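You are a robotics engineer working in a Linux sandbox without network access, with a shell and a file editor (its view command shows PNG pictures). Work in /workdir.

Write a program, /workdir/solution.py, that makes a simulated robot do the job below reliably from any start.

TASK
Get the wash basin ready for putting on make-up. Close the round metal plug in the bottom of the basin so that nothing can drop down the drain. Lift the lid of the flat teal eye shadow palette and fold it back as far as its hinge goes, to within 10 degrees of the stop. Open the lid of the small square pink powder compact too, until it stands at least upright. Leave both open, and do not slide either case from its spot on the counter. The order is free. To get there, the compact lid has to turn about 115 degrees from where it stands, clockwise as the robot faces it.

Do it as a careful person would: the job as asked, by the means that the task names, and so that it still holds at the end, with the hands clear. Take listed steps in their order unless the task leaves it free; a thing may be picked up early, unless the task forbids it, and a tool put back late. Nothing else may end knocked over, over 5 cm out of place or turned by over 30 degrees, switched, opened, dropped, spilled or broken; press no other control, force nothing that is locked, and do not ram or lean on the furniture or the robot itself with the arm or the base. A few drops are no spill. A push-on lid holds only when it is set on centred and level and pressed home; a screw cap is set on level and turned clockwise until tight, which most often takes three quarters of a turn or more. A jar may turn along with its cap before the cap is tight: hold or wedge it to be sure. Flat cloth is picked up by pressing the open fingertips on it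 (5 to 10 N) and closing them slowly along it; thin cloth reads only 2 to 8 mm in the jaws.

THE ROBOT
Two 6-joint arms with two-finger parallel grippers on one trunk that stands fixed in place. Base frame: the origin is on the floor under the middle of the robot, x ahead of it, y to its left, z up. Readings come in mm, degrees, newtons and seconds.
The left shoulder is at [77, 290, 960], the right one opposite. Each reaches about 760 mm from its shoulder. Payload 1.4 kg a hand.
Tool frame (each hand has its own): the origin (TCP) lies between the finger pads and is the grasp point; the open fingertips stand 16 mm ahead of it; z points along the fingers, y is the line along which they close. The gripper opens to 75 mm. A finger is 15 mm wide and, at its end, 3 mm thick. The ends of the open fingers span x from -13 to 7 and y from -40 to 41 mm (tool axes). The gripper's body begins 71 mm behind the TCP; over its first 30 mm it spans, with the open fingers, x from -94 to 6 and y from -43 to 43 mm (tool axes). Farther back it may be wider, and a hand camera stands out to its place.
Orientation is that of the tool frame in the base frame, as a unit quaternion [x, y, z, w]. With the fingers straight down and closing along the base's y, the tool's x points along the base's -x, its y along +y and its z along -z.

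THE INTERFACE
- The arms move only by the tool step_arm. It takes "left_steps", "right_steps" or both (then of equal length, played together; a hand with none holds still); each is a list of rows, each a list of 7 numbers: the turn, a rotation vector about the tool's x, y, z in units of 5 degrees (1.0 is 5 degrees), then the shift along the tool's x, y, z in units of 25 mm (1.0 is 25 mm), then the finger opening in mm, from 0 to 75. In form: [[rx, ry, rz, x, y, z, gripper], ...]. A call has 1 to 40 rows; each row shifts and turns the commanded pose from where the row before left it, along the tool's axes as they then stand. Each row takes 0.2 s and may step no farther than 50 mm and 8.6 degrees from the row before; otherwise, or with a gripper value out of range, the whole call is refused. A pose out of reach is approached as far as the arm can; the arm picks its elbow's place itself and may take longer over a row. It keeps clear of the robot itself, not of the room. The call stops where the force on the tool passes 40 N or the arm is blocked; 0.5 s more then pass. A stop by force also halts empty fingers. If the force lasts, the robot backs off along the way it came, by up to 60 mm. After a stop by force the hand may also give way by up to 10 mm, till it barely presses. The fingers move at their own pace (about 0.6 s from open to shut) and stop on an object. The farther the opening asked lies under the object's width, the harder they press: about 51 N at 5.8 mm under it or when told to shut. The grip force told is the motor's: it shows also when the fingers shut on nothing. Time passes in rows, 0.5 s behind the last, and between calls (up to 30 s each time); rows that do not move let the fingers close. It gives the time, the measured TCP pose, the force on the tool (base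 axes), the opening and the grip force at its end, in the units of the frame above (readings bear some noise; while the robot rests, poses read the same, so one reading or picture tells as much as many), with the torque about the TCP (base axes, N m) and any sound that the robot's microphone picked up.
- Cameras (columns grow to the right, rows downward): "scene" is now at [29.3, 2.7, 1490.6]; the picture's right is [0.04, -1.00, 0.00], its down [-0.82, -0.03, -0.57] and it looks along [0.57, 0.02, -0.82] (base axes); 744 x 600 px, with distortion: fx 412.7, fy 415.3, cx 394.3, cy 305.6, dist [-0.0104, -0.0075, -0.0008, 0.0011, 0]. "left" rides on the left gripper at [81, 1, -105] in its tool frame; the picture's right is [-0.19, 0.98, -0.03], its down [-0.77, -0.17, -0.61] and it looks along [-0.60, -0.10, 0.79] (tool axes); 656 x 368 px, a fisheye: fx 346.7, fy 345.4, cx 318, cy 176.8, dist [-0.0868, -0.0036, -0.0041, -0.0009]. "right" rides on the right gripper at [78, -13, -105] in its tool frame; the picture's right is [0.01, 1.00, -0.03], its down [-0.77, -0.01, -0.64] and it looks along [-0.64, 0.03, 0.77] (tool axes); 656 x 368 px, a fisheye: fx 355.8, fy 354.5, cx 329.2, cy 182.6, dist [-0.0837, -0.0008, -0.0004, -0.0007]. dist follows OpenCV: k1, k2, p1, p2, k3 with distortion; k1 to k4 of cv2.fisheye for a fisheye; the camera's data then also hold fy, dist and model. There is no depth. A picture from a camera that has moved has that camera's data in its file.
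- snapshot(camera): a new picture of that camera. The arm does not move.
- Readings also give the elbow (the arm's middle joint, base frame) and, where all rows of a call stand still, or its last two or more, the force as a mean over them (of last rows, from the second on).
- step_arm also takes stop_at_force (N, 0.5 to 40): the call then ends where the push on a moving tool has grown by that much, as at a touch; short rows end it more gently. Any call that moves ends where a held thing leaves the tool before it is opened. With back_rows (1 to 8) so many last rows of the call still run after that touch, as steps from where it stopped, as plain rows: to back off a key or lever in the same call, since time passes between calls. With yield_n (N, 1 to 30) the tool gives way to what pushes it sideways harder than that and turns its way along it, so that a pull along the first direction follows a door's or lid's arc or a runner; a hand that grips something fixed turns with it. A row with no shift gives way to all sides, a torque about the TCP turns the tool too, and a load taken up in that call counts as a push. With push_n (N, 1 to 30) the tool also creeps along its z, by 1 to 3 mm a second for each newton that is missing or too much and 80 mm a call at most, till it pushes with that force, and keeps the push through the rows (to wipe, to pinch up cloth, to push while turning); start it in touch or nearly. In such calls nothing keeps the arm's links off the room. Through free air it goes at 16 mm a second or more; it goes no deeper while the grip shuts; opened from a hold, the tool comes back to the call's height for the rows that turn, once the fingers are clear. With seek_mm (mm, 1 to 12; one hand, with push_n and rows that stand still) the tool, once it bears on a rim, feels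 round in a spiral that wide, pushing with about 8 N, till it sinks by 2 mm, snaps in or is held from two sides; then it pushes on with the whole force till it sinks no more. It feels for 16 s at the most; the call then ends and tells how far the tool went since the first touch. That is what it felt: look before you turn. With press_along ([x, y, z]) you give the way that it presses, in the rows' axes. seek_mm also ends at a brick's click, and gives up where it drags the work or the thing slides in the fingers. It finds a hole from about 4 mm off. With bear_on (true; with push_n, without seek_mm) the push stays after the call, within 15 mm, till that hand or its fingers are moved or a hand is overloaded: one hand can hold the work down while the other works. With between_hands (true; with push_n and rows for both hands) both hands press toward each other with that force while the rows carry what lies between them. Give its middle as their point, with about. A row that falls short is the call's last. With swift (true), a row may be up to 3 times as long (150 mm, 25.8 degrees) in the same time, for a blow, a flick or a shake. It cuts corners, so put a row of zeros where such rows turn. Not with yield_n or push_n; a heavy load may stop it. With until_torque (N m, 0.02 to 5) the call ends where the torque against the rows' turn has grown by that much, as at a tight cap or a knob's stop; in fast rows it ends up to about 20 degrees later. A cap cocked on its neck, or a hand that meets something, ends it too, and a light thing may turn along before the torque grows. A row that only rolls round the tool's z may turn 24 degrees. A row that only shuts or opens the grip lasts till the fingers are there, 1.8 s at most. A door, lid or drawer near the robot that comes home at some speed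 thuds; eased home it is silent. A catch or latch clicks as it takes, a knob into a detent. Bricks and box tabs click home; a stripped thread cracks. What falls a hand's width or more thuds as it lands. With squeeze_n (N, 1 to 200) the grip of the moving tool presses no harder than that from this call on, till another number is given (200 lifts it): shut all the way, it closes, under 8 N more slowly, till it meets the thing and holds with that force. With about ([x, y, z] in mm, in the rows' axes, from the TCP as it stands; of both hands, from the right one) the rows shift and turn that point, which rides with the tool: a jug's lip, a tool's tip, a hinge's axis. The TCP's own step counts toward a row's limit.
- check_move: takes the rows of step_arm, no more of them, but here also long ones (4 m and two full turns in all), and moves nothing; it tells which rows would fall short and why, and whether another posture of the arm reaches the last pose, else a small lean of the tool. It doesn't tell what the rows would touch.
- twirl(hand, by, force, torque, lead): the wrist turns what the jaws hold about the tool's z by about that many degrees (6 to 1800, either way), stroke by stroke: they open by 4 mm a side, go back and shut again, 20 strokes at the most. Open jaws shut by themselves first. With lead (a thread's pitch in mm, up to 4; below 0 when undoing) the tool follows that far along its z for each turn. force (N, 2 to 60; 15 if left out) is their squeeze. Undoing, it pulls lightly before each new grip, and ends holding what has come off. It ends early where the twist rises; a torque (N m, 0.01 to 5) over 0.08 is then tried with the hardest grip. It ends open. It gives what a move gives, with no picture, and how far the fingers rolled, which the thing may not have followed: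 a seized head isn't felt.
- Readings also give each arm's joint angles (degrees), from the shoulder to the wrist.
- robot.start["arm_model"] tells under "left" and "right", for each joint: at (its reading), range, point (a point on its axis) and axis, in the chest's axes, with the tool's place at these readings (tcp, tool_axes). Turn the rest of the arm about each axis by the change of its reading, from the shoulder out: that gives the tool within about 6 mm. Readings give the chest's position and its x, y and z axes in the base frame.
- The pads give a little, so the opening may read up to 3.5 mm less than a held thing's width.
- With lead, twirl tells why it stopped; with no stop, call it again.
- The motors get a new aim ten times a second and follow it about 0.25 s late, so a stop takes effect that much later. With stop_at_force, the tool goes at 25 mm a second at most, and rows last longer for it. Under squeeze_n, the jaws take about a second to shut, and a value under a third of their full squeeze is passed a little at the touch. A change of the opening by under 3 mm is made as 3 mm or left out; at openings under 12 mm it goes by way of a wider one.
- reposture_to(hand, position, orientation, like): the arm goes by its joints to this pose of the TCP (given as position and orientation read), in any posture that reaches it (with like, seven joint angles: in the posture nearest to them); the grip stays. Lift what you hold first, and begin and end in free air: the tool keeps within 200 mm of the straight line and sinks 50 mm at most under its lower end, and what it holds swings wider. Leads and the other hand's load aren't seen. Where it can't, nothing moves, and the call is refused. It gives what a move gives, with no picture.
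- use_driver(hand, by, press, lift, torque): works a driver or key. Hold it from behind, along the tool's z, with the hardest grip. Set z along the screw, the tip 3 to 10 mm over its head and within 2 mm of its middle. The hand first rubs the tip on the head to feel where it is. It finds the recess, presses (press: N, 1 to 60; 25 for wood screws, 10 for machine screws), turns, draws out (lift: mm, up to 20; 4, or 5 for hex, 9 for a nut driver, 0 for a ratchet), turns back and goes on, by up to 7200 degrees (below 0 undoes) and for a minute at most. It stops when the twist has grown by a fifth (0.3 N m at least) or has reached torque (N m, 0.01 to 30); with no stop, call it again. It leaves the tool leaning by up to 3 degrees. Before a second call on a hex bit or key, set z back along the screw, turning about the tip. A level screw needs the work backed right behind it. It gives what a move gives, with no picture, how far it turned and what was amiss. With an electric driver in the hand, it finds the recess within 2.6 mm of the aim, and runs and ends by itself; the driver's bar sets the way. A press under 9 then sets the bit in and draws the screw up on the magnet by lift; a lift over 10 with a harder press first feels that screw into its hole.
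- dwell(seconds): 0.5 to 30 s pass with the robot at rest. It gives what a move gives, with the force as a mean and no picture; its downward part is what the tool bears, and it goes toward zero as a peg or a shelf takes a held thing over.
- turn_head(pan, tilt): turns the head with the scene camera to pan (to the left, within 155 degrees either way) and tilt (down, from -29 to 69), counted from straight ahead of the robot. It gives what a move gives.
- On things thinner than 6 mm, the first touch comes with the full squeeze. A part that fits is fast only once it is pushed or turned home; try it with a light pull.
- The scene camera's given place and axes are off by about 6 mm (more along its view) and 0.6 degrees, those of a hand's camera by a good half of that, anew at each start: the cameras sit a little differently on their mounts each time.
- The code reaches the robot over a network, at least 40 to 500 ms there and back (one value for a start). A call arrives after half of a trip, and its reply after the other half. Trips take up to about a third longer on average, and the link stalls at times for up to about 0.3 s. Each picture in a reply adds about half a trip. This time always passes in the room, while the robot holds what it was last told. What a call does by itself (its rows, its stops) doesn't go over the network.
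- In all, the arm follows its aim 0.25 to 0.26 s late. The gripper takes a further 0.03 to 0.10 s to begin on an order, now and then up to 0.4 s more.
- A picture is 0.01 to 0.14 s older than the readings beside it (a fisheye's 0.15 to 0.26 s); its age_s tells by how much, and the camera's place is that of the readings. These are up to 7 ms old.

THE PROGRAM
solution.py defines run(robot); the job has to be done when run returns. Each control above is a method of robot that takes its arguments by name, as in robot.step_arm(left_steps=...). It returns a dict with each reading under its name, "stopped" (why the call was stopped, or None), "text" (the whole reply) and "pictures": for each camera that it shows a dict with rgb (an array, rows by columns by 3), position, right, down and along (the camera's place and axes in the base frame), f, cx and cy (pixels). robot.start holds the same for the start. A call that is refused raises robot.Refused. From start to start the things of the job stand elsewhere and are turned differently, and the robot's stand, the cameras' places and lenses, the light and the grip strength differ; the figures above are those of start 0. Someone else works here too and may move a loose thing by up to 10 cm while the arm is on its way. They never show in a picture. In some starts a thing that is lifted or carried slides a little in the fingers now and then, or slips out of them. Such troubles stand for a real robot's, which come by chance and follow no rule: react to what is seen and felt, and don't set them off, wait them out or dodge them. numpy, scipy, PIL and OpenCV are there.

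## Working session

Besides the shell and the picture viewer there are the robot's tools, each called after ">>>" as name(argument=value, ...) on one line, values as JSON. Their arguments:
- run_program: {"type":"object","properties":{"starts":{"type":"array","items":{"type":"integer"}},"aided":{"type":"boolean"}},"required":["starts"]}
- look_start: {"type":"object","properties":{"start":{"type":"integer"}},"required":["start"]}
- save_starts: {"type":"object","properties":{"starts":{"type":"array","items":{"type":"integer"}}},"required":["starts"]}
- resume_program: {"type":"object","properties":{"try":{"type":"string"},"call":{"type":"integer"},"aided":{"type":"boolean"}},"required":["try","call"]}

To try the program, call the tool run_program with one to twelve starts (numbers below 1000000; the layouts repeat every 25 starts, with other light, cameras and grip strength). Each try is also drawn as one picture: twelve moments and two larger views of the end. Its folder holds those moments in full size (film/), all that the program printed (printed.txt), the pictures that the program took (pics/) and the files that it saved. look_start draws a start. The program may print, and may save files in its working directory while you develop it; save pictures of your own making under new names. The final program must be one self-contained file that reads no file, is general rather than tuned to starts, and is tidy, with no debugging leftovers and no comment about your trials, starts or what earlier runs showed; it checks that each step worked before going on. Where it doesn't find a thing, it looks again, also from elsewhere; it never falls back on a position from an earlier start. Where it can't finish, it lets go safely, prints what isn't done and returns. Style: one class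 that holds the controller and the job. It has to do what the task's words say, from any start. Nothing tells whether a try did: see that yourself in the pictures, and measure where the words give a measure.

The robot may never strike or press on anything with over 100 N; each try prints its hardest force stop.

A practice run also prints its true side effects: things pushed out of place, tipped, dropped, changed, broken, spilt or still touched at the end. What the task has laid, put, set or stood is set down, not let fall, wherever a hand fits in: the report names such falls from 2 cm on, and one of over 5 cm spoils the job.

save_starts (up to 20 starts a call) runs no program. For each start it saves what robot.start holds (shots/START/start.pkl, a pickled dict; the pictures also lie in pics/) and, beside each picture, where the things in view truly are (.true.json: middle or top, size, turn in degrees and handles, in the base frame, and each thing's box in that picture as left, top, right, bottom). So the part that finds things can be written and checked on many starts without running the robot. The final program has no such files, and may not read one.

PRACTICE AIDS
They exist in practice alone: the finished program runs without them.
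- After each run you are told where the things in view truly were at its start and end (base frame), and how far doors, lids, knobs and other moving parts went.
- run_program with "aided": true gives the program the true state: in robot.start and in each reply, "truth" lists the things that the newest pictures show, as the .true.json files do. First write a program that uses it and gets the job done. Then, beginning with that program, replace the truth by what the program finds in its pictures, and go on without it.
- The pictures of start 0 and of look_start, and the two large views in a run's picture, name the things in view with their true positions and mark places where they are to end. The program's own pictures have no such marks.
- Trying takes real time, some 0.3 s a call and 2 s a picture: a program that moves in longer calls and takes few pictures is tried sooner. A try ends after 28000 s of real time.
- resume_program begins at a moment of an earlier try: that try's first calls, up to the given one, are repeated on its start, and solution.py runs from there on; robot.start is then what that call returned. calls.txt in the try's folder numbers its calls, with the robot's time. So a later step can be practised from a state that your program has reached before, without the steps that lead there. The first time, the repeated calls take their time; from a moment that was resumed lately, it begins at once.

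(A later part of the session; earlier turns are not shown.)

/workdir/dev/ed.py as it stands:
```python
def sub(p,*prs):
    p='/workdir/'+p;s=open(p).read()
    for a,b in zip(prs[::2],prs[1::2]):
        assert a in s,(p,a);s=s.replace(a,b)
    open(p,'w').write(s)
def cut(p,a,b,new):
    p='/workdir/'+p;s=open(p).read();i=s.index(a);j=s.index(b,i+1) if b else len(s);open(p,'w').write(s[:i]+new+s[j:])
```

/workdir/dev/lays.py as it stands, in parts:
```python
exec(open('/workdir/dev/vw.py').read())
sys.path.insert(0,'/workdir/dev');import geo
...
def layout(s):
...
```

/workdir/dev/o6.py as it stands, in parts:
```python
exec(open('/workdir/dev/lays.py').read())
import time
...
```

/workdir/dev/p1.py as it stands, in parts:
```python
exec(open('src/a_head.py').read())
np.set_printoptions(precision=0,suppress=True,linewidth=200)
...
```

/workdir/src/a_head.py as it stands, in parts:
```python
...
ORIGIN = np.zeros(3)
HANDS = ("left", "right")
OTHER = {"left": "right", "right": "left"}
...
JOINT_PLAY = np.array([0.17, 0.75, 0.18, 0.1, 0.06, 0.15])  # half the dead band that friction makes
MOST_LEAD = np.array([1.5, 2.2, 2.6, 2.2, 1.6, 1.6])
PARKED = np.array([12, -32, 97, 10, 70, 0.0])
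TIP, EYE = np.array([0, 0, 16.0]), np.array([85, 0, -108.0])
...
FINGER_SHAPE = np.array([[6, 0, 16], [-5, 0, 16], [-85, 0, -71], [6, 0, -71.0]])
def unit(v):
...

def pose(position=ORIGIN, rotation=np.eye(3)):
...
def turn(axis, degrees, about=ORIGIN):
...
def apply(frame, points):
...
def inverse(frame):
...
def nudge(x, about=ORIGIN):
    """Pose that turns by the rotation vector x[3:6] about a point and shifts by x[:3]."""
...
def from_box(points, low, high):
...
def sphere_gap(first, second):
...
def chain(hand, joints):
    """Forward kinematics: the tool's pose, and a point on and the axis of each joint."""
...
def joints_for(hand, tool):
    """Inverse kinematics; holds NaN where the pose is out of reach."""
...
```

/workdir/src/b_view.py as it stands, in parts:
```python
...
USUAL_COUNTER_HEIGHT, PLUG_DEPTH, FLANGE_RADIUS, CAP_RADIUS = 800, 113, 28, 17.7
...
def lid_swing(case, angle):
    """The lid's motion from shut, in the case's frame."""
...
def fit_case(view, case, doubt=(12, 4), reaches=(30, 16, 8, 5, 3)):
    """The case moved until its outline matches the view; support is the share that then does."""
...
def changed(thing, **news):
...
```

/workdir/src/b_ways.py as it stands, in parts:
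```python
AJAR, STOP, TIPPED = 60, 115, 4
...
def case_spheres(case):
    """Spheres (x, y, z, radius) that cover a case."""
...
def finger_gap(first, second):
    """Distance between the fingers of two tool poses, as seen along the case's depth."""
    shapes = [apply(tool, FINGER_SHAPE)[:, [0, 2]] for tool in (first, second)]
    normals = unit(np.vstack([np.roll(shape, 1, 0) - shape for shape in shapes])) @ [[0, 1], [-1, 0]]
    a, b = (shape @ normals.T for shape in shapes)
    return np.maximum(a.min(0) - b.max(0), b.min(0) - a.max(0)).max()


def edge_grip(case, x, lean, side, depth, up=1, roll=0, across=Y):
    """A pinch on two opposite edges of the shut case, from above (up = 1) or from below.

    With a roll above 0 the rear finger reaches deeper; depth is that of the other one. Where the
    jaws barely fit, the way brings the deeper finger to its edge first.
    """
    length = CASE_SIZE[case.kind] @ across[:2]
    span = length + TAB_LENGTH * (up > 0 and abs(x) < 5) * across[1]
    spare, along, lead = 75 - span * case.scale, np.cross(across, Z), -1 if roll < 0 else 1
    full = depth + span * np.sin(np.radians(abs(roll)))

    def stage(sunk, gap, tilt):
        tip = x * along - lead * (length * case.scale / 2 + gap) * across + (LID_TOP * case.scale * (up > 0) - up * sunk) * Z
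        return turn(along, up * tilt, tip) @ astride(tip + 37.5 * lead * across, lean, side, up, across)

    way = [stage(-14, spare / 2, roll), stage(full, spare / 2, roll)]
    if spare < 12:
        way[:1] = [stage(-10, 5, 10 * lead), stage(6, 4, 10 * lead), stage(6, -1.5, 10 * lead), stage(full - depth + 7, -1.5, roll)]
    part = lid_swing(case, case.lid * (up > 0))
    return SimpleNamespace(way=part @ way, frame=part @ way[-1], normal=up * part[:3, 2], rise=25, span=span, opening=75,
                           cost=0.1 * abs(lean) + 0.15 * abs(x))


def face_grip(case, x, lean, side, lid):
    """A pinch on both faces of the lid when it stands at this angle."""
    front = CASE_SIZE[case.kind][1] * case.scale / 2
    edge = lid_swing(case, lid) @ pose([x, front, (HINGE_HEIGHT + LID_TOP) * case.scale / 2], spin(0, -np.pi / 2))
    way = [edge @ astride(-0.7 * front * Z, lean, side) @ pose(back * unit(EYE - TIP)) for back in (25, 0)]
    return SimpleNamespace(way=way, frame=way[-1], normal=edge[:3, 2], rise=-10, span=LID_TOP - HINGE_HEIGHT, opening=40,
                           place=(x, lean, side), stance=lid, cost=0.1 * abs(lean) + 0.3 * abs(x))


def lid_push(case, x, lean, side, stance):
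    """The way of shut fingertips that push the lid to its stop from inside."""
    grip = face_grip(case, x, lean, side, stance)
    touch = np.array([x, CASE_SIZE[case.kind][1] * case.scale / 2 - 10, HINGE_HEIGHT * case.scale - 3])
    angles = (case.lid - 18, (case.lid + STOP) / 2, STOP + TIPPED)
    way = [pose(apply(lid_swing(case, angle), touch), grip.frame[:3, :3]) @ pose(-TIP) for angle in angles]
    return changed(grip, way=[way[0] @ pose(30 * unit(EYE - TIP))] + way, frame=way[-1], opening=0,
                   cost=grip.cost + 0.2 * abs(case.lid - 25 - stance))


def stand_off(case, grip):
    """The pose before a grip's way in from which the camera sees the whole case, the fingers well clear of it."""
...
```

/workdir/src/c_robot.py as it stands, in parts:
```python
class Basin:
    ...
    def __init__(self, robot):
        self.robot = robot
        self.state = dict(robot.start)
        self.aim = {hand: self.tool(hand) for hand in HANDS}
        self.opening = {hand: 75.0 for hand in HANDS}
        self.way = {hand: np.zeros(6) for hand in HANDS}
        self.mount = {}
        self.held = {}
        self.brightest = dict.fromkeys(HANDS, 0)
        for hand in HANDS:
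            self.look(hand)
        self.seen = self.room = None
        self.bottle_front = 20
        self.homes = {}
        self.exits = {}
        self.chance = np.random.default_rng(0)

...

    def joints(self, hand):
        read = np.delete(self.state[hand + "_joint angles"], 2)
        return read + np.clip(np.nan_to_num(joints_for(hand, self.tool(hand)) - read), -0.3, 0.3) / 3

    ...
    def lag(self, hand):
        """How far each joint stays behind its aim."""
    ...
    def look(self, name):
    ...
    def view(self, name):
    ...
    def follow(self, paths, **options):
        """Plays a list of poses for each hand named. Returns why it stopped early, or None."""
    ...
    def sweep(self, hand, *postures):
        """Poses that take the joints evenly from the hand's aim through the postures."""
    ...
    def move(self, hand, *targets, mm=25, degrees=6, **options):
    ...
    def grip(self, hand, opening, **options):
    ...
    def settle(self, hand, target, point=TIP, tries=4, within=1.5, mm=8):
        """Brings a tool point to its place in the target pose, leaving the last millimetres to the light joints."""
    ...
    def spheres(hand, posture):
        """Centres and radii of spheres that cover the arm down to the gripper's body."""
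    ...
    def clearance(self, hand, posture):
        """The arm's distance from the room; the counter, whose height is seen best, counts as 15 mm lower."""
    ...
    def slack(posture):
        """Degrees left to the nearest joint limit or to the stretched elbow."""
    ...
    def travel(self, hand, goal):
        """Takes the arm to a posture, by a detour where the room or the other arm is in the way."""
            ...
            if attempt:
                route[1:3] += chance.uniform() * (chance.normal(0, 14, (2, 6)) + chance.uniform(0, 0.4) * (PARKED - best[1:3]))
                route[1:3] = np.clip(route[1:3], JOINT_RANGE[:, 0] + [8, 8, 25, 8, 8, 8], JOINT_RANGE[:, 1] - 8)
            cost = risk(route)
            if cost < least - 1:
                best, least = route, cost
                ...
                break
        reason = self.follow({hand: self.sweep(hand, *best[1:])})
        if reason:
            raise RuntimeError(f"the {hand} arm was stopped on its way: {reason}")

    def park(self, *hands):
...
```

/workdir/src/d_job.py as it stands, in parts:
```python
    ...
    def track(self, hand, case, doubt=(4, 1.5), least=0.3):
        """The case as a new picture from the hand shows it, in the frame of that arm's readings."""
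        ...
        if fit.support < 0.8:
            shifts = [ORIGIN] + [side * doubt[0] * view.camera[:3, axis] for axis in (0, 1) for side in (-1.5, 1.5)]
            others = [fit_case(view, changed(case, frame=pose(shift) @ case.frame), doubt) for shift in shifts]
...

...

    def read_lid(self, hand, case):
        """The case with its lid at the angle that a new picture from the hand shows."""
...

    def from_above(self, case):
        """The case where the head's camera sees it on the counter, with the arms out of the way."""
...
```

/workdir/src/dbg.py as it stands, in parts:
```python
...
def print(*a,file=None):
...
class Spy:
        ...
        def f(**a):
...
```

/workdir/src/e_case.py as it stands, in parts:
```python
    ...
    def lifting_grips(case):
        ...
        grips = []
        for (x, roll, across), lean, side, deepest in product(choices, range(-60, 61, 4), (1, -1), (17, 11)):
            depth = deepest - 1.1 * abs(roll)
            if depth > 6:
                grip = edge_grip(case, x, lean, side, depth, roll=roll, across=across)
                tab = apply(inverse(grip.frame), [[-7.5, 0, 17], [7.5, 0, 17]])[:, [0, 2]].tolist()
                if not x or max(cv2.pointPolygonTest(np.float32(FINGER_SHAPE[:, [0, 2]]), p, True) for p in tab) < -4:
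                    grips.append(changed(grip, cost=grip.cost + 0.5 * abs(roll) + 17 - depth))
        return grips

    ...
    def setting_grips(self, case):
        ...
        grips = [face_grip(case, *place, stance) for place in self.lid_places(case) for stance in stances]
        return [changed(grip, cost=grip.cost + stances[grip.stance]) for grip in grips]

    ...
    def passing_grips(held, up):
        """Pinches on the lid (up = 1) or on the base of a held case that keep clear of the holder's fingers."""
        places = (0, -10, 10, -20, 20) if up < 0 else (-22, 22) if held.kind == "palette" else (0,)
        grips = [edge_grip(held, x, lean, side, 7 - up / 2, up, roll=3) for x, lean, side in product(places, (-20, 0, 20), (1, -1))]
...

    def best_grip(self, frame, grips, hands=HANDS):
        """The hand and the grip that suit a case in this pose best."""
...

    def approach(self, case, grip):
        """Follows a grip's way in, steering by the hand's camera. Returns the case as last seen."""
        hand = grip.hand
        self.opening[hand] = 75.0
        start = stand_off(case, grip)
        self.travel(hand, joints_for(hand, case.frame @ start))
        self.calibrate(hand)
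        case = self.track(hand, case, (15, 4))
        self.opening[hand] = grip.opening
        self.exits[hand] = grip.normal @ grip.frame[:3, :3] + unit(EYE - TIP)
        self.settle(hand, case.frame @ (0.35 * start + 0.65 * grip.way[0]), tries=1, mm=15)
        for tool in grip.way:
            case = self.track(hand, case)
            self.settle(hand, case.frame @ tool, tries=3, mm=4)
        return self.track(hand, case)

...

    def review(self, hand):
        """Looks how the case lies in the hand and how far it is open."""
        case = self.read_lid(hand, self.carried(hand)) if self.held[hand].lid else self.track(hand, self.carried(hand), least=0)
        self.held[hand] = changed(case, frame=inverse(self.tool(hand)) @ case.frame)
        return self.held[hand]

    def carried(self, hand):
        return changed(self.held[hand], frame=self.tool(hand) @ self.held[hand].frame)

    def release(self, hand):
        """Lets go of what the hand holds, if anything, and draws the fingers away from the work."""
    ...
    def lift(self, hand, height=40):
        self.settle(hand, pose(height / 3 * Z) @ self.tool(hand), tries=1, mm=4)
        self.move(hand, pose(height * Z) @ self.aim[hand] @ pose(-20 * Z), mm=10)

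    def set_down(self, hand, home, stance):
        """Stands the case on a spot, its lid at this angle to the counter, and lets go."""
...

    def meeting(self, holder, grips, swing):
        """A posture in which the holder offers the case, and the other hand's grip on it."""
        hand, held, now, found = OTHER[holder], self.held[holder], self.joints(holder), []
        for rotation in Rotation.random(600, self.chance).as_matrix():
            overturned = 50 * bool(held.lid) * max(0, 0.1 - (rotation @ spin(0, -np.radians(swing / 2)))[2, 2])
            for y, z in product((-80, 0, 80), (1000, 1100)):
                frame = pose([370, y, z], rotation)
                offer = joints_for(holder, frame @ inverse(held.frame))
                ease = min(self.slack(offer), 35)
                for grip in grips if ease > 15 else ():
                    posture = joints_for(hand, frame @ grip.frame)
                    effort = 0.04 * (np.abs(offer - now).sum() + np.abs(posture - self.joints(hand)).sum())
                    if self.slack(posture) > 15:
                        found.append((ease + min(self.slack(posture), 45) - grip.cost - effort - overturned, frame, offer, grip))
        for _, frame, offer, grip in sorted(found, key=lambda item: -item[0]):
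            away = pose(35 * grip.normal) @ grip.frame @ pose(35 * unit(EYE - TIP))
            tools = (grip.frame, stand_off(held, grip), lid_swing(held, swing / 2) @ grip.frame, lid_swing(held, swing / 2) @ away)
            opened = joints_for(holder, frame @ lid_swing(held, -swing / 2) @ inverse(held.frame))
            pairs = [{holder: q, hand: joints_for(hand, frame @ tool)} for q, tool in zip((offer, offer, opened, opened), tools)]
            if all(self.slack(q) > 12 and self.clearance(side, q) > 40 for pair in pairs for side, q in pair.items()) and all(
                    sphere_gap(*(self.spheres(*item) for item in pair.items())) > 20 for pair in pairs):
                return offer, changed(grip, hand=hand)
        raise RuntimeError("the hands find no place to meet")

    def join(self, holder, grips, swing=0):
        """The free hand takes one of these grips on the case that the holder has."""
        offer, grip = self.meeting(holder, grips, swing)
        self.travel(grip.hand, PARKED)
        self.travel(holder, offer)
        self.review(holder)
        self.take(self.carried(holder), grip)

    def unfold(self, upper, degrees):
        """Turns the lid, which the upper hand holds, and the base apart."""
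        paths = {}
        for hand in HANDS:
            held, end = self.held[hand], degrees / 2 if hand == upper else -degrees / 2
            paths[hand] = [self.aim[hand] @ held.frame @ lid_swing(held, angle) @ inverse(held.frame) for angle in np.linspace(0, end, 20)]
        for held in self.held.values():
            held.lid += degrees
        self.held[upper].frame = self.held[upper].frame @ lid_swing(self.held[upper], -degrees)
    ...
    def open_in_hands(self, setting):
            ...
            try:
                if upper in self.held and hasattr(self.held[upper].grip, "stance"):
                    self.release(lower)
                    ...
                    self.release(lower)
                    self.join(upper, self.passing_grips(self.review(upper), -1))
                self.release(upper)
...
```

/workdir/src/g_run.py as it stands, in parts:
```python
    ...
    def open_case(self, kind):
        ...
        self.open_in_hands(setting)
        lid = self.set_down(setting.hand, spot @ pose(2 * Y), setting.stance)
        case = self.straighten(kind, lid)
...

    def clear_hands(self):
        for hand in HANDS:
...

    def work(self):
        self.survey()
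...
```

```bash
cd /workdir
python - <<'E'
exec(open('dev/ed.py').read())
sub('src/a_head.py','''MOST_LEAD = np.array([1.5, 2.2, 2.6, 2.2, 1.6, 1.6])
''','''MOST_LEAD = np.array([1.8, 2.6, 3, 2.8, 2, 2])
''')
sub('src/c_robot.py','''        self.brightest = dict.fromkeys(HANDS, 0)
        for hand in HANDS:
            self.look(hand)
''','''        self.brightest = {hand: self.view(hand).rgb.max(-1) for hand in HANDS}
''','''            raise RuntimeError(f"the {hand} arm was stopped on its way: {reason}")
''','''            raise RuntimeError(f"the {hand} arm was stopped on its way")
        # In free air a large lag can only mean that the aim on record has drifted from the robot's own.
        self.aim[hand] = chain(hand, self.joints(hand) + np.clip(self.lag(hand), -MOST_LEAD / 2, MOST_LEAD / 2))[0]
''','''        reason = self.follow({hand: self.sweep(hand, *best[1:])})
        if reason:
''','''        if self.follow({hand: self.sweep(hand, *best[1:])}):
''')
sub('src/b_ways.py','''    part = lid_swing(case, case.lid * (up > 0))
''','''    part = lid_swing(case, case.lid * (up > 0))
''','''                           cost=0.1 * abs(lean) + 0.15 * abs(x))''','''                           part="lid" if up > 0 else "base", lid=case.lid, cost=0.1 * abs(lean) + 0.15 * abs(x))''',
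'place=(x, lean, side), stance=lid,','part="faces", lid=lid, place=(x, lean, side),','frame=way[-1], opening=0,','frame=way[-1], opening=0, part="none",')
sub('src/d_job.py','''side * doubt[0] * view.camera[:3, axis]''','''side * spread * view.camera[:3, axis]''','''            shifts = [ORIGIN]''','''            spread = np.repeat(doubt, 6 // len(doubt))[:3]
            shifts = [ORIGIN]''')
cut('src/d_job.py','    def read_lid','    def from_above','''    def read_lid(self, hand, case, doubt=(5, 3), least=0):
        """The case with its lid at the angle that a new picture from the hand shows, however far off that is."""
        fits = [self.track(hand, case, doubt, least=0)]
        if fits[0].support < 0.8:
            fits += [fit_case(self.seen, changed(case, lid=lid), doubt) for lid in range(0, STOP, 14)]
        fit = min(fits, key=lambda other: other.miss + 0.15 * (other is not fits[0]))
        if fit.support < least:
            raise RuntimeError(f"the {hand} camera has lost the {case.kind}")
        return changed(fit, lid=fit.lid * (fit.lid > 4))

''')
sub('src/e_case.py','(1, -1), (17, 11))','(1, -1), (14, 10))','if depth > 6:','if depth > 5:','+ 17 - depth','+ 14 - depth','stances[grip.stance]','stances[grip.lid]',
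'''        case = self.track(hand, case, (15, 4))
        self.opening''','''        case = (self.read_lid if self.held and grip.part != "base" else self.track)(hand, case, (15, 4), least=0.4)
        if self.held and abs(case.lid - grip.lid) > 20:
            self.held[OTHER[hand]].lid = case.lid
            raise RuntimeError("the lid doesn't stand as expected")
        self.opening''',
'''        hand = grip.hand
        self.opening[hand] = 75.0
''','''        def placed(tool):
            return case.frame @ lid_swing(case, (case.lid - grip.lid) * (grip.part in ("lid", "faces"))) @ tool

        hand = grip.hand
        self.opening[hand] = 75.0
''','case.frame @ (0.35 * start + 0.65 * grip.way[0])','placed(0.35 * start + 0.65 * grip.way[0])','self.settle(hand, case.frame @ tool, tries=3, mm=4)','self.settle(hand, placed(tool), tries=3, mm=4)',
'hasattr(self.held[upper].grip, "stance")','self.held[upper].grip.part == "faces"')
cut('src/e_case.py','    def review','    def carried','''    def review(self, hand):
        """Looks how the case lies in the hand. Only a hand on the lid's faces sees how far it is open."""
        case = self.carried(hand)
        case = self.read_lid(hand, case) if case.grip.part == "faces" else changed(self.track(hand, case, least=0), lid=case.lid)
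        self.held[hand] = changed(case, frame=inverse(self.tool(hand)) @ case.frame)
        return self.held[hand]

''')
cut('src/e_case.py','    def meeting','    def join','''    def meeting(self, holder, grips, swing):
        """A posture in which the holder offers the case, and the other hand's grip on it."""
        hand, held = OTHER[holder], self.held[holder]
        now = np.r_[self.joints(holder), self.joints(hand)]

        def stations(grip):
            hold, half = inverse(held.frame), lid_swing(held, swing / 2)
            away = pose(35 * grip.normal) @ grip.frame @ pose(35 * unit(EYE - TIP))
            return [(hold, grip.frame), (inverse(half) @ hold, half @ grip.frame),
                    (hold, stand_off(held, grip)), (inverse(half) @ hold, half @ away)]

        def merit(frame, index, floor):
            score = -grips[index].cost - from_box(frame[:3, 3], [320, -150, 980], [450, 150, 1200])
            score -= 30 * (held.lid > 30) * max(0, 0.1 - (frame @ turn(X, -swing / 2))[2, 2])
            postures, ease = [], 30
            for side, tool in zip((holder, hand) * 4, np.concatenate(tools[index])):
                q = joints_for(side, frame @ tool)
                ease = min(ease, self.slack(q), 82 - abs(q[4] - 90), 165 - q[2])
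                postures.append((side, q))
                if score + 1.5 * ease < floor:
                    return -np.inf
            score += 1.5 * ease - 0.02 * np.abs(np.r_[postures[0][1], postures[1][1]] - now).sum()
            if score > floor:
                gap = min(sphere_gap(self.spheres(*a), self.spheres(*b)) for a, b in zip(postures[::2], postures[1::2]))
                score += min(0, gap - 25) + min(0, *(self.clearance(*item) - 50 for item in postures))
            return score

        tools, found = [stations(grip) for grip in grips], [(-np.inf, None, 0)] * 4
        for rotation in Rotation.random(2500, self.chance).as_matrix():
            frame = pose(self.chance.uniform([330, -120, 990], [440, 120, 1180]), rotation)
            found += [(merit(frame, index, found[3][0]), frame, index) for index in range(len(grips))]
            found = sorted(found, key=lambda item: -item[0])[:4]
        for size, rank in product(np.linspace(1, 0.2, 150), range(4)):
            score, frame, index = found[rank]
            frame = nudge(size * self.chance.normal(size=6) * np.repeat([20, 10], 3), frame[:3, 3]) @ frame
            found[rank] = max(found[rank], (merit(frame, index, score), frame, index), key=lambda item: item[0])
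        score, frame, index = max(found, key=lambda item: item[0])
        if score + grips[index].cost < -10:
            raise RuntimeError("the hands find no place to meet")
        return joints_for(holder, frame @ inverse(held.frame)), changed(grips[index], hand=hand, score=score)

''')
sub('src/g_run.py','setting.stance','setting.lid')
cut('src/g_run.py','    def clear_hands','    def work','''    def lay_down(self, hand):
        """Lays a case that can't be opened on its spot, else in the bowl, in whatever way the hand can."""
        held = self.held[hand]
        home = self.homes[held.kind].frame
        places = (home, pose(self.room[:3, 3] - (PLUG_DEPTH - 15) * Z, home[:3, :3]))
        for place, tilt, yaw in product(places, (0, 180, 60, -60, 120, -120), sorted(range(-180, 180, 15), key=abs)):
            frame = place @ turn(Z, yaw) @ turn(X, tilt)
            frame[2, 3] += place[2, 3] + 10 - case_spheres(changed(held, frame=frame))[:, 2].min()
            postures = [joints_for(hand, pose(height * Z) @ frame @ inverse(held.frame)) for height in (0, 50)]
            if all(self.slack(q) > 6 and self.clearance(hand, q) > 15 for q in postures):
                return self.set_down(hand, frame, held.lid)
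        raise RuntimeError(f"there is no place to lay the {held.kind} down")

    def clear_hands(self):
        for hand in sorted(HANDS, key=lambda side: (side in self.held, side in self.held and self.held[side].grip.part != "base")):
            if list(self.held) == [hand]:
                self.lay_down(hand)
            self.release(hand)
            self.travel(hand, PARKED)

''')
sub('src/e_case.py','''        self.settle(hand, pose(height / 3 * Z) @ self.tool(hand), tries=1, mm=4)
        self.move(hand, pose(height * Z) @ self.aim[hand] @ pose(-20 * Z), mm=10)
''','''        start, aim = self.tool(hand), self.aim[hand]
        self.settle(hand, pose(12 * Z) @ start, tries=1, mm=4)
        self.move(hand, pose(20 * Z) @ self.aim[hand], mm=7)
        if self.tool(hand)[2, 3] < start[2, 3] + 10:
            self.move(hand, aim)
            self.release(hand)
            raise RuntimeError("the case doesn't come off the counter")
        self.move(hand, pose((height - 20) * Z) @ self.aim[hand] @ pose(-20 * Z), mm=10)
''')
E
cat > dev/q.py <<'E'
exec(open('/workdir/dev/lays.py').read())
import time
b,cs=layout(8);b.chance=np.random.default_rng(0);b.joints=lambda h:PARKED
for c in cs:
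    g=b.best_grip(c.frame,b.lifting_grips(c));h=g.hand;o=OTHER[h]
    t=time.time();s=b.best_grip(c.frame,b.setting_grips(c),[h]);print(time.time()-t)
    b.held={h:changed(c,frame=inverse(g.frame))}
    t=time.time();q,g2=b.meeting(h,b.passing_grips(b.held[h],-1),0);print(q,g2.score,g2.cost,time.time()-t)
    b.held={o:changed(c,frame=inverse(g2.frame))}
    t=time.time();q,g3=b.meeting(o,b.passing_grips(b.held[o],1),60);print(q,g3.score,g3.cost,time.time()-t)
    b.held[o].lid=60
    for pl in (s.place,(0,0,1),(0,0,-1),(0,50,-1),(0,50,1)):
        t=time.time();q,g3=b.meeting(o,[face_grip(b.held[o],*pl,60)],55);print(q,g3.score,g3.cost,time.time()-t)
E
python dev/q.py
```

```text
0.29592347145080566
[ 10.4 -13.5 104.1  30.6  38.3  88.9] 34.894079290726744 1.5 1.5332415103912354
[ 24.2 -16.6 121.5 -21.1  33.1 -16.5] 25.80909441533765 5.3 1.6102452278137207
[ 23.9 -15.6 113.2   0.5  57.4 -77.6] 21.38744554086138 5.5 0.6790471076965332Traceback (most recent call last):
  File "/workdir/dev/q.py", line 13, in <module>
    t=time.time();q,g3=b.meeting(o,[face_grip(b.held[o],*pl,60)],55);print(q,g3.score,g3.cost,time.time()-t)
                       ~~~~~~~~~^^^^^^^^^^^^^^^^^^^^^^^^^^^^^^^^^^^^
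  File "<string>", line 1031, in meeting
RuntimeError: the hands find no place to meet
```

```bash
cd /workdir; python - <<'E'
exec(open('dev/ed.py').read())
sub('src/e_case.py','[(-np.inf, None, 0)] * 4','[(-100, pose(), 0)] * 4')
E
python dev/q.py; src/mk j6
```

```text
0.2845144271850586
[ 10.4 -13.5 104.1  30.6  38.3  88.9] 34.894079290726744 1.5 1.4837863445281982
[ 24.2 -16.6 121.5 -21.1  33.1 -16.5] 25.80909441533765 5.3 1.55153226852417
[ 23.9 -15.6 113.2   0.5  57.4 -77.6] 21.38744554086138 5.5 0.6003696918487549Traceback (most recent call last):
  File "/workdir/dev/q.py", line 13, in <module>
    t=time.time();q,g3=b.meeting(o,[face_grip(b.held[o],*pl,60)],55);print(q,g3.score,g3.cost,time.time()-t)
                       ~~~~~~~~~^^^^^^^^^^^^^^^^^^^^^^^^^^^^^^^^^^^^
  File "<string>", line 1031, in meeting
RuntimeError: the hands find no place to meet
```

```bash
cd /workdir; cat > dev/q.py <<'E'
exec(open('/workdir/dev/lays.py').read().replace("exec(open('/workdir/dev/vw.py').read())","exec(open('/workdir/dev/vw.py').read().replace('open(f).read()','open(f).read().replace(\"cost < -10\",\"cost < -1000\")'))"))
import time
b,cs=layout(8);b.chance=np.random.default_rng(0);b.joints=lambda h:PARKED
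for c in cs:
    g=b.best_grip(c.frame,b.lifting_grips(c));h=g.hand;o=OTHER[h]
    b.held={h:changed(c,frame=inverse(g.frame))}
    t=time.time();q,g2=b.meeting(h,b.passing_grips(b.held[h],-1),0);print(q,g2.score,g2.cost,g2.frame[:3])
    b.held={o:changed(c,frame=inverse(g2.frame),lid=60)}
    for pl in ((0,0,1),(0,0,-1),(0,50,-1),(0,50,1),(0,-50,-1)):
        q,g3=b.meeting(o,[face_grip(b.held[o],*pl,60)],55);q2=joints_for(h,chain(o,q)[0]@b.held[o].frame@g3.frame)
        print(pl,q,q2,g3.score,sphere_gap(b.spheres(o,q),b.spheres(h,q2)),b.clearance(o,q),b.clearance(h,q2))
E
python dev/q.py
```

```text
[ 10.4 -13.5 104.1  30.6  38.3  88.9] 34.894079290726744 1.5 [[ -1.    0.    0.  -10. ]
 [  0.   -1.    0.1  -0.9]
 [  0.    0.1   1.   -6.8]]
(0, 0, 1) [ 21.4  17.2 102.5 -33.4   2.  -44.4] [ 8.4 12.6 92.1 52.  21.7 70. ] -30.63294134158611 112.13348796955128 87.98784747388548 161.02009257948797
(0, 0, -1) [  13.7   10.7  100.3   73.7    4.8 -115.6] [ 27.3  -6.  129.5 -16.1  16.9 -37.6] -15.30709215435749 112.36165591254743 61.337895440454545 138.753567169638
(0, 50, -1) [ 18.1  11.7 119.2 -73.1  43.  103. ] [ 16.1   4.6 110.3 -42.5  42.2 100.2] 2.53137832845818 107.30608631124181 123.82849092993712 233.80418989405973
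(0, 50, 1) [ 15.1  -4.  110.4 -10.4  38.7  92.4] [ 32.7  -9.4 125.4 -40.8  64.9 -54.8] 8.863060141185834 100.82098335025904 131.1740178611013 207.89528423447416
(0, -50, -1) [ 36.4  -3.2 102.7  16.4  32.3 -76.4] [ 39.6 -34.2 115.7  41.2  80.2 -78.9] 24.542156215734906 93.79775181502764 169.180541892622 194.74047882267396
[ 11.6 -16.4 103.1  35.2  40.8  86.1] 35.028589386780006 3.0 [[ -1.    0.    0.  -20. ]
 [  0.   -1.    0.1  -0.9]
 [  0.    0.1   1.   -7.6]]
(0, 0, 1) [  17.2   14.    76.4   40.7    8.4 -112.4] [13.8 19.6 65.  58.5 25.4 59.3] -28.729928571564592 108.59162538775425 85.40912613473452 187.69356906655025
(0, 0, -1) [ 29.4  15.2 111.5 -47.9   2.2 -31.3] [ 14.4 -25.7 118.8  39.3  27.6 -78.2] -25.911086513368353 109.99011604484053 133.0796984567747 176.64243847469044
(0, 50, -1) [ 15.  -13.1 143.8 -70.4  44.3  98.2] [ 28.2  -1.  119.9 -47.7  48.4  98.9] 6.122493422961837 101.11611348930859 143.11536567418656 210.01813339390245
(0, 50, 1) [ 17.3 -16.2 122.5 -14.5  46.3  91. ] [ 35.4  -9.9 129.  -47.4  61.4 -57.3] 10.429275029725037 93.70517942202146 176.08732839930175 192.18825182429273
(0, -50, -1) [ 14.9  -6.6  93.8  49.   40.6 -88.6] [ 36.7  -0.8 102.2  16.8  50.1 -80.2] 22.568920102749544 94.91322369097264 88.52120877161244 222.43997137568186
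```

```bash
cd /workdir; python - <<'E'
exec(open('dev/ed.py').read())
cut('src/e_case.py','''        places = (0, -10''','    def best_grip','''        def cleared(grip):
            return changed(grip, cost=grip.cost + 3 * max(0, 7 - finger_gap(grip.frame, inverse(held.frame))))

        places = (0, -10, 10, -18, 18) if up < 0 else (-24, 24) if held.kind == "palette" else (0,)
        return [min((cleared(edge_grip(held, x, lean, side, 7 - up / 2, up, roll=3)) for x in places), key=lambda grip: grip.cost)
                for lean, side in product((-34, -17, 17, 34), (1, -1))]

''')
sub('src/b_ways.py','''    part = lid_swing(case, case.lid * (up > 0))
''','''    tab = apply(inverse(way[-1]), list(product((-7.5, 7.5), [0], (13, 17))))[:, [0, 2]].tolist()
    grazes = span == length and max(cv2.pointPolygonTest(np.float32(FINGER_SHAPE[:, [0, 2]]), p, True) for p in tab) > -4
    part = lid_swing(case, case.lid * (up > 0))
''','cost=0.1 * abs(lean) + 0.15 * abs(x))','\n                           cost=0.1 * abs(lean) + 0.15 * abs(x) + 100 * grazes * across[1])')
sub('src/b_ways.py','lid=case.lid, \n','lid=case.lid,\n')
cut('src/e_case.py','''                tab = apply(inverse(grip.frame)''','        return grips','''                grips.append(changed(grip, cost=grip.cost + 0.5 * abs(roll) + 14 - depth))
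''')
sub('src/e_case.py','''    def meeting(self, holder, grips, swing):
        """A posture in which the holder offers the case, and the other hand's grip on it."""
        hand, held = OTHER[holder], self.held[holder]
''','''    def meeting(self, holder, held, grips, swing):
        """The other hand's best grip on a held case, with the posture in which the holder offers it."""
        hand = OTHER[holder]
''','''        if score + grips[index].cost < -10:
            raise RuntimeError("the hands find no place to meet")
        return joints_for(holder, frame @ inverse(held.frame)), changed(grips[index], hand=hand, score=score)
''','''        return changed(grips[index], hand=hand, score=score, offer=joints_for(holder, frame @ inverse(held.frame)))

    def base_grips(self, held, setting):
        """Pinches on the base, the dearer the worse the other hand can reach the lid's faces later on."""
        grips, faces = self.passing_grips(held, -1), [face_grip(held, *setting.place, AJAR)]
        for grip in grips:
            ajar = changed(held, frame=inverse(grip.frame), lid=AJAR)
            grip.cost += max(0, 20 - self.meeting(OTHER[setting.hand], ajar, faces, STOP - AJAR).score)
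        return grips
''','''        offer, grip = self.meeting(holder, grips, swing)
''','''        grip = self.meeting(holder, self.held[holder], grips, swing)
        if grip.score + grip.cost < -15:
            raise RuntimeError("the hands find no place to meet")
''','self.travel(holder, offer)','self.travel(holder, grip.offer)','self.passing_grips(self.review(upper), -1)','self.base_grips(self.review(upper), setting)')
E
cat > dev/o7.py <<'E'
exec(open('/workdir/dev/lays.py').read())
import time
def ds(g): return '%4.0f(x%3.0f z%4.0f%4.0f)'%(g.score,apply(g.frame,TIP)[0],*g.frame[:2,2]*57)
for s in map(int,sys.argv[1:]):
  b,cs=layout(s);b.chance=np.random.default_rng(0);b.joints=lambda h:PARKED;out='%2d'%s
  for c in cs:
    b.held={}
    try: g=b.best_grip(c.frame,b.lifting_grips(c));h=g.hand;o=OTHER[h];st=b.best_grip(c.frame,b.setting_grips(c),[h])
    except RuntimeError: out+=' none'+' '*58;continue
    H=changed(c,frame=inverse(g.frame));g2=b.meeting(h,H,b.base_grips(H,st),0)
    H=changed(c,frame=inverse(g2.frame));g3=b.meeting(o,H,b.passing_grips(H,1),60);H.lid=60
    g4=b.meeting(o,H,[face_grip(H,*st.place,60)],55)
    out+=' k%.2f %s%s set%4.0f %3d %4d | meet %3.0f %3.0f %3.0f ||'%(c.scale,h[0],ds(g),st.score,st.lid,st.place[1],*[x.score+x.cost for x in(g2,g3,g4)])
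  print(out,flush=True)
E
time (python dev/o7.py $(seq 0 12) > /tmp/a & python dev/o7.py $(seq 13 24) > /tmp/b; wait); cat /tmp/a /tmp/b
```

```text
 0 k0.99 l   4(x-54 z  49  -2) set -16  62   55 | meet  39  25  30 || k1.07 r  25(x  0 z   0   0) set   8 103    0 | meet  40  32  13 ||
 1 k1.04 l  20(x 22 z -12   0) set  23 119  -20 | meet  40  40  32 || k1.02 l  25(x  0 z   0   0) set  18 103   15 | meet  40  30  23 ||
 2 k0.95 l  19(x-22 z  27   0) set  19 119   60 | meet  39  28  31 || k1.02 r  23(x  0 z   0  16) set  25 119    0 | meet  41  39  28 ||
 3 none                                                           k1.05 r  25(x  0 z   0   0) set  14 103   50 | meet  15  36  25 ||
 4 k1.07 l   7(x-22 z  47   2) set  24 119   10 | meet  39  28  22 || k0.95 r  25(x  0 z   0   0) set   6 103   -5 | meet  40  32  17 ||
 5 none                                                           k1.03 r  25(x  0 z   0   0) set   7 103   10 | meet  40  40  28 ||
 6 k0.99 l  -2(x 22 z  19   7) set  25 119    0 | meet  39  33  20 || k1.08 l  25(x  0 z   0   0) set  25 119    0 | meet  39  40  29 ||
 7 k0.94 l  19(x-22 z  27   0) set  20 119   50 | meet  39  28  28 || k1.00 r  22(x  0 z   0  27) set  18 103    5 | meet  41  40  35 ||
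 8 k0.94 l  18(x 22 z -34   0) set  20 119  -55 | meet  39  39  37 || k1.02 l  21(x  0 z -37   0) set  21 119  -40 | meet  39  40  34 ||
 9 k1.00 l  -0(x 55 z -40   6) set  21 119  -40 | meet  38  39  28 || k1.05 r  25(x  0 z   0   0) set  -2  88    0 | meet  40  32  15 ||
10 k0.98 l  16(x-36 z  37   0) set   4 119   60 | meet  39  32  37 || k0.98 r  25(x  0 z   0   0) set  18 103    5 | meet  40  31  21 ||
11 k0.96 l -48(x 52 z  23   7) set  25 119    0 | meet  39  33  19 || k0.93 l  20(x  0 z   0  37) set  25 119    0 | meet  41  40  29 ||
12 k1.02 l  18(x 22 z -30   0) set  20 119  -55 | meet  38  39  37 || k0.95 r  23(x  0 z -19   0) set  -6  75  -15 | meet  40  32  32 ||
13 k1.00 l -11(x 36 z  49   4) set  24 119   15 | meet  39  25   8 || k0.98 r  25(x  0 z   0   0) set  -2  88    0 | meet  39  30  24 ||
14 k0.93 l  13(x-50 z  40   0) set  20 119   50 | meet  39  28  29 || k0.98 r  23(x  0 z   0 -23) set  19 119   50 | meet  38  40  37 ||
15 k1.00 l   8(x-55 z  49   0) set  21 119   40 | meet  39  25  24 || k1.03 r  25(x  0 z   0   0) set  18 103  -10 | meet  40  31  19 ||
16 k1.00 l -11(x-55 z  42   3) set  20 119   45 | meet  39  25  25 || k0.98 r  25(x  0 z   0   0) set  18 103  -10 | meet  40  32  19 ||
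17 k1.01 l  19(x-22 z  27   0) set  22 119   25 | meet  38  32  29 || k1.07 l  25(x  0 z   0   0) set  15 103  -25 | meet  33  40  38 ||
18 none                                                           k0.97 r  25(x  0 z   0   0) set  -2  88    0 | meet  39  32  27 ||
19 k1.00 l   2(x-36 z  49   2) set  24 119   15 | meet  39  32  25 || k0.95 r  25(x  0 z   0   0) set  20 119    0 | meet  40  40  28 ||
20 k1.04 l  18(x-22 z  37   0) set  21 119   35 | meet  39  28  24 || k0.92 l  23(x  0 z   0 -19) set -11  62    5 | meet  40  40  25 ||
21 k0.99 l   8(x 22 z  -8   8) set  25 119    0 | meet  40  40  22 || k0.98 l  25(x  0 z   0   0) set  24 119    5 | meet  40  40  13 ||
22 k1.04 l  -9(x-58 z  40   6) set  24 119    5 | meet  39  33  20 || k1.03 l  25(x  0 z   0   0) set   3 103   30 | meet  40  29  36 ||
23 k1.08 l -81(x-60 z -23  -7) set -27  62   -5 | meet  39  39  26 || k1.02 r  11(x  0 z -40   0) set   8 103  -60 | meet  39  32  37 ||
24 none                                                           k1.07 r  25(x  0 z   0   0) set  18 103  -10 | meet  39  33  23 ||<string>:33: RuntimeWarning: invalid value encountered in divide
<string>:33: RuntimeWarning: invalid value encountered in divide

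real	4m23.576s
user	8m10.468s
sys	0m0.280s
```

```bash
cd /workdir; python - <<'E'
exec(open('dev/ed.py').read())
sub('src/b_ways.py','''    shapes = [apply(tool, FINGER''','''    if abs(first[:3, 1] @ second[:3, 1]) < 0.5:
        return np.inf
    shapes = [apply(tool, FINGER''')
sub('src/dbg.py','setting.stance','setting.lid')
E
src/mk j6
```

```text
(no output)
```

>>> run_program(starts=[8,1,9], aided=true)

```text
start 8: the program ran to its end; ended at 602 s after 334 calls; force stops 0; side effects: none; picture: runs/065_start8/film.png
truly, at the start (base frame, mm): basin stopper middle [593.0, -1.0, 706.0], slid to 14.0 (shut 0.0, open 14.0); compact lid middle [683.0, 240.0, 819.0], turned to -0.0 degrees (shut 0.0, open 115.0); compact lid middle [432.0, -170.0, 819.0], turned to -0.0 degrees (shut 0.0, open 115.0); powder compact middle [432.0, -170.0, 809.0], turned -41.0 degrees; soap pump middle [557.0, -199.0, 977.0], slid to -0.0 (shut 0.0, open 12.0); soap bottle middle [553.0, -205.0, 880.0], turned -156.0 degrees; tip-out tray middle [460.0, 156.0, 670.0], turned to -0.0 degrees (shut 0.0, open 40.0); bath soap box middle [589.0, -280.0, 1060.0], turned -129.0 degrees; small rubber duck middle [623.0, -221.0, 1063.0], turned -159.0 degrees; eye shadow palette middle [682.0, 240.0, 810.0], turned 26.0 degrees; toothbrush middle [669.0, -212.0, 1135.0], turned -39.0 degrees
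truly, at the end (base frame, mm): basin stopper middle [593.0, -1.0, 692.0], slid to 0.0 (shut 0.0, open 14.0); compact lid middle [678.0, 289.0, 846.0], turned to 106.2 degrees (shut 0.0, open 115.0); compact lid middle [465.0, -138.0, 840.0], turned to 115.0 degrees (shut 0.0, open 115.0); toothbrush middle [669.0, -212.0, 1135.0], turned -39.0 degrees; bathroom light switch middle [588.0, 426.0, 1208.0], turned to 50.0 degrees (shut 0.0, open 50.0); bath soap box middle [589.0, -280.0, 1060.0], turned -129.0 degrees; fan switch middle [629.0, 393.0, 1199.0], turned to -0.0 degrees (shut 0.0, open 50.0); small rubber duck middle [623.0, -221.0, 1063.0], turned -159.0 degrees; soap pump middle [557.0, -199.0, 977.0], slid to -0.0 (shut 0.0, open 12.0); right mirror door middle [548.0, -261.0, 1733.0], slid to 0.0 (shut 0.0, open 225.0)
truly, parts that move: basin stopper slides from 0 (shut) to 14 (open) mm: 14 at the start, 0 to 14 on the way, 0 at the end; compact lid turns from 0 (shut) to 115 (open) degrees: -0 at the start, -0 to -0 on the way, -0 at the end; compact lid turns from 0 (shut) to 115 (open) degrees: -0 at the start, -0 to -0 on the way, -0 at the end; soap pump slides from 0 (shut) to 12 (open) mm: -0 at the start, -0 to -0 on the way, -0 at the end; tip-out tray turns from 0 (shut) to 40 (open) degrees: -0 at the start, -0 to -0 on the way, -0 at the end; bathroom light switch turns from 0 (shut) to 50 (open) degrees: 50 at the start, 50 to 50 on the way, 50 at the end; fan switch turns from 0 (shut) to 50 (open) degrees: -0 at the start, -0 to -0 on the way, -0 at the end; hot basin tap turns from 0 (shut) to 120 (open) degrees: 0 at the start, 0 to 0 on the way, 0 at the end

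start 1: the program ran to its end; ended at 600 s after 342 calls; force stops 0; side effects: compact tipped; compact on the floor; compact was pushed out of place; compact was dropped, not set down; picture: runs/065_start1/film.png
truly, at the start (base frame, mm): basin stopper middle [518.0, 348.0, 702.0], slid to 14.0 (shut 0.0, open 14.0); compact lid middle [343.0, 608.0, 815.0], turned to -0.0 degrees (shut 0.0, open 115.0); compact lid middle [339.0, 135.0, 815.0], turned to -0.0 degrees (shut 0.0, open 115.0); flush lever middle [486.0, -252.0, 686.0], turned to -0.0 degrees (shut 0.0, open 32.0); body lotion pump middle [591.0, -422.0, 945.0], slid to -0.0 (shut 0.0, open 12.0); body lotion bottle middle [596.0, -417.0, 840.0], turned -105.0 degrees; powder compact middle [339.0, 135.0, 805.0], turned -154.0 degrees; tank lid middle [592.0, -434.0, 739.0], turned 177.0 degrees; sprayer trigger middle [573.0, -163.0, 686.0], turned to -0.0 degrees (shut 0.0, open 9.0); framed picture middle [670.0, -429.0, 921.0], turned -93.0 degrees; bidet sprayer middle [608.0, -155.0, 666.0], turned 177.0 degrees; tip-out tray middle [318.0, 396.0, 666.0], turned to -0.0 degrees (shut 0.0, open 40.0); soap pump middle [608.0, 135.0, 974.0], slid to -0.0 (shut 0.0, open 12.0); eye shadow palette middle [343.0, 608.0, 805.0], turned 125.0 degrees; soap bottle middle [603.0, 129.0, 877.0], turned -161.0 degrees; small rubber duck middle [671.0, 187.0, 1060.0], turned -123.0 degrees
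truly, at the end (base frame, mm): basin stopper middle [518.0, 348.0, 688.0], slid to 0.0 (shut 0.0, open 14.0); compact lid middle [337.0, 593.0, 841.0], turned to 47.5 degrees (shut 0.0, open 115.0); toothbrush middle [704.0, 222.0, 1131.0], turned -3.0 degrees; small rubber duck middle [671.0, 187.0, 1060.0], turned -123.0 degrees; bath soap box middle [679.0, 120.0, 1056.0], turned -93.0 degrees
truly, parts that move: basin stopper slides from 0 (shut) to 14 (open) mm: 14 at the start, -0 to 14 on the way, 0 at the end; compact lid turns from 0 (shut) to 115 (open) degrees: -0 at the start, -0 to -0 on the way, -0 at the end; compact lid turns from 0 (shut) to 115 (open) degrees: -0 at the start, -0 to -0 on the way, -0 at the end; flush lever turns from 0 (shut) to 32 (open) degrees: -0 at the start, -0 to -0 on the way, -0 at the end; body lotion pump slides from 0 (shut) to 12 (open) mm: -0 at the start, -0 to -0 on the way, -0 at the end; sprayer trigger turns from 0 (shut) to 9 (open) degrees: -0 at the start, -0 to -0 on the way, -0 at the end; tip-out tray turns from 0 (shut) to 40 (open) degrees: -0 at the start, -0 to -0 on the way, -0 at the end; soap pump slides from 0 (shut) to 12 (open) mm: -0 at the start, -0 to -0 on the way, -0 at the end

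start 9: the program ran to its end; ended at 481 s after 269 calls; force stops 0; side effects: compact tipped; compact was pushed out of place; picture: runs/065_start9/film.png
truly, at the start (base frame, mm): basin stopper middle [623.0, -96.0, 701.0], slid to 14.0 (shut 0.0, open 14.0); compact lid middle [729.0, 208.0, 814.0], turned to -0.0 degrees (shut 0.0, open 115.0); compact lid middle [380.0, -108.0, 814.0], turned to -0.0 degrees (shut 0.0, open 115.0); sprayer trigger middle [280.0, -479.0, 685.0], turned to -0.0 degrees (shut 0.0, open 9.0); bidet sprayer middle [310.0, -500.0, 665.0], turned 129.0 degrees; body lotion bottle middle [108.0, -666.0, 842.0], turned -153.0 degrees; framed picture middle [148.0, -729.0, 923.0], turned -141.0 degrees; bath soap box middle [562.0, -368.0, 1056.0], turned -141.0 degrees; soap pump middle [540.0, -289.0, 973.0], slid to -0.0 (shut 0.0, open 12.0); powder compact middle [380.0, -107.0, 804.0], turned -58.0 degrees; flush lever middle [156.0, -475.0, 685.0], turned to -0.0 degrees (shut 0.0, open 32.0); soap bottle middle [535.0, -296.0, 876.0], turned -154.0 degrees; small rubber duck middle [607.0, -317.0, 1059.0], turned -171.0 degrees; tank lid middle [93.0, -674.0, 740.0], turned 129.0 degrees; tip-out tray middle [525.0, 85.0, 665.0], turned to -0.0 degrees (shut 0.0, open 40.0); toothbrush middle [654.0, -318.0, 1131.0], turned -51.0 degrees
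truly, at the end (base frame, mm): basin stopper middle [623.0, -96.0, 687.0], slid to -0.0 (shut 0.0, open 14.0); compact lid middle [693.0, 201.0, 814.0], turned to -0.0 degrees (shut 0.0, open 115.0); compact lid middle [322.0, -110.0, 817.0], turned to 115.0 degrees (shut 0.0, open 115.0); toothbrush middle [654.0, -318.0, 1131.0], turned -51.0 degrees; bath soap box middle [562.0, -368.0, 1056.0], turned -141.0 degrees; bathroom light switch middle [706.0, 323.0, 1203.0], turned to 50.0 degrees (shut 0.0, open 50.0); small rubber duck middle [607.0, -317.0, 1059.0], turned -171.0 degrees; fan switch middle [739.0, 282.0, 1194.0], turned to -0.0 degrees (shut 0.0, open 50.0); right mirror door middle [526.0, -341.0, 1729.0], slid to 0.0 (shut 0.0, open 225.0); soap pump middle [540.0, -289.0, 973.0], slid to -0.0 (shut 0.0, open 12.0)
truly, parts that move: basin stopper slides from 0 (shut) to 14 (open) mm: 14 at the start, -0 to 14 on the way, -0 at the end; compact lid turns from 0 (shut) to 115 (open) degrees: -0 at the start, -0 to -0 on the way, -0 at the end; compact lid turns from 0 (shut) to 115 (open) degrees: -0 at the start, -0 to -0 on the way, -0 at the end; sprayer trigger turns from 0 (shut) to 9 (open) degrees: -0 at the start, -0 to -0 on the way, -0 at the end; soap pump slides from 0 (shut) to 12 (open) mm: -0 at the start, -0 to -0 on the way, -0 at the end; flush lever turns from 0 (shut) to 32 (open) degrees: -0 at the start, -0 to -0 on the way, -0 at the end; tip-out tray turns from 0 (shut) to 40 (open) degrees: -0 at the start, -0 to -0 on the way, -0 at the end; bathroom light switch turns from 0 (shut) to 50 (open) degrees: 50 at the start, 50 to 50 on the way, 50 at the end
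```

```bash
cd /workdir; dev/tr 065
```

```text
== runs/065_start1 342 599.5 s step_arm
SETTING (0, 10, -1) 103 16
Trying again, as the lid doesn't stand as expected.
118 TEXT stopped in row 7 (left hand): the held thing left the tool; the commanded pose is now the measured one
Trying again, as the compact has slipped from a hand.
Trying again, as the lid doesn't stand as expected.
Trying again, as the lid doesn't stand as expected.
Trying again, as the left hand has missed the compact.
Trying again, as the left hand has missed the compact.
Trying again, as the left hand has missed the compact.
Not done: opening the compact, as the hands don't get the lid open.
205 TEXT heard: thud
DOWN compact -0.0 lid 0 true 84.3 off [ -93.   22. -798.] sighting would [ -76.8   32.  -819. ] yaw 32.5
SETTING (0, -35, -1) 119 22
324 TEXT stopped in row 16 (right hand): the held thing left the tool; the commanded pose is now the measured one
Trying again, as the palette has slipped from a hand.
328 TEXT left hand out of reach, approached as far as the arm can: row 7 (row 7: joint 4 at its end (1 is at the shoulder); short by 25.0 mm and 4.0 degrees)
Not done: opening the palette, as the left arm was stopped on its way.
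DOWN palette 117.0 lid 112 true 47.5 off [ 8. -9.  0.] sighting would [ 29.6  10.9 -30.3] yaw 8.6
== runs/065_start8 334 601.4 s step_arm
SETTING (0, -40, 1) 119 21
DOWN compact 119 lid 115 true 115.0 off [ 5. -1.  0.] sighting would [ 1.8 -3.9 -1.5] yaw 2.1
SETTING (0, -55, 1) 119 20
DOWN palette 119 lid 114 true 114.7 off [-9. -8.  0.] sighting would [-12.   -8.1  -2.6] yaw 3.8
DOWN palette 116.23058836959193 lid 147 true 115.0 off [  2. -11.   0.] sighting would [-5.7 -2.3  5.1] yaw -5.1
323 TEXT the left forearm leant on something, up to 14 N
323 TEXT stopped in row 6 (left hand): the arm was blocked; the commanded pose is now the measured one
Not done: opening the palette, as the left arm is in something's way.
DOWN palette 112.12806956792295 lid 107 true 106.2 off [18. 10.  0.] sighting would [-8.3  2.4  1.4] yaw 17.8
== runs/065_start9 269 480.8 s step_arm
SETTING (0, 0, 1) 88 -2
Trying again, as the lid doesn't stand as expected.
131 TEXT stopped in row 8 (right hand): the held thing left the tool; the commanded pose is now the measured one
Trying again, as the compact has slipped from a hand.
Trying again, as the lid doesn't stand as expected.
Trying again, as the right hand has missed the compact.
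Trying again, as the right hand has missed the compact.
Trying again, as the right hand has missed the compact.
Trying again, as the right hand has missed the compact.
Not done: opening the compact, as the hands don't get the lid open.
DOWN compact 0.0 lid 123 true 115.0 off [-59. -32.  19.] sighting would [-58.5 -34.5  -4.2] yaw -51.0
Not done: opening the palette, as the left hand has missed the palette.
```

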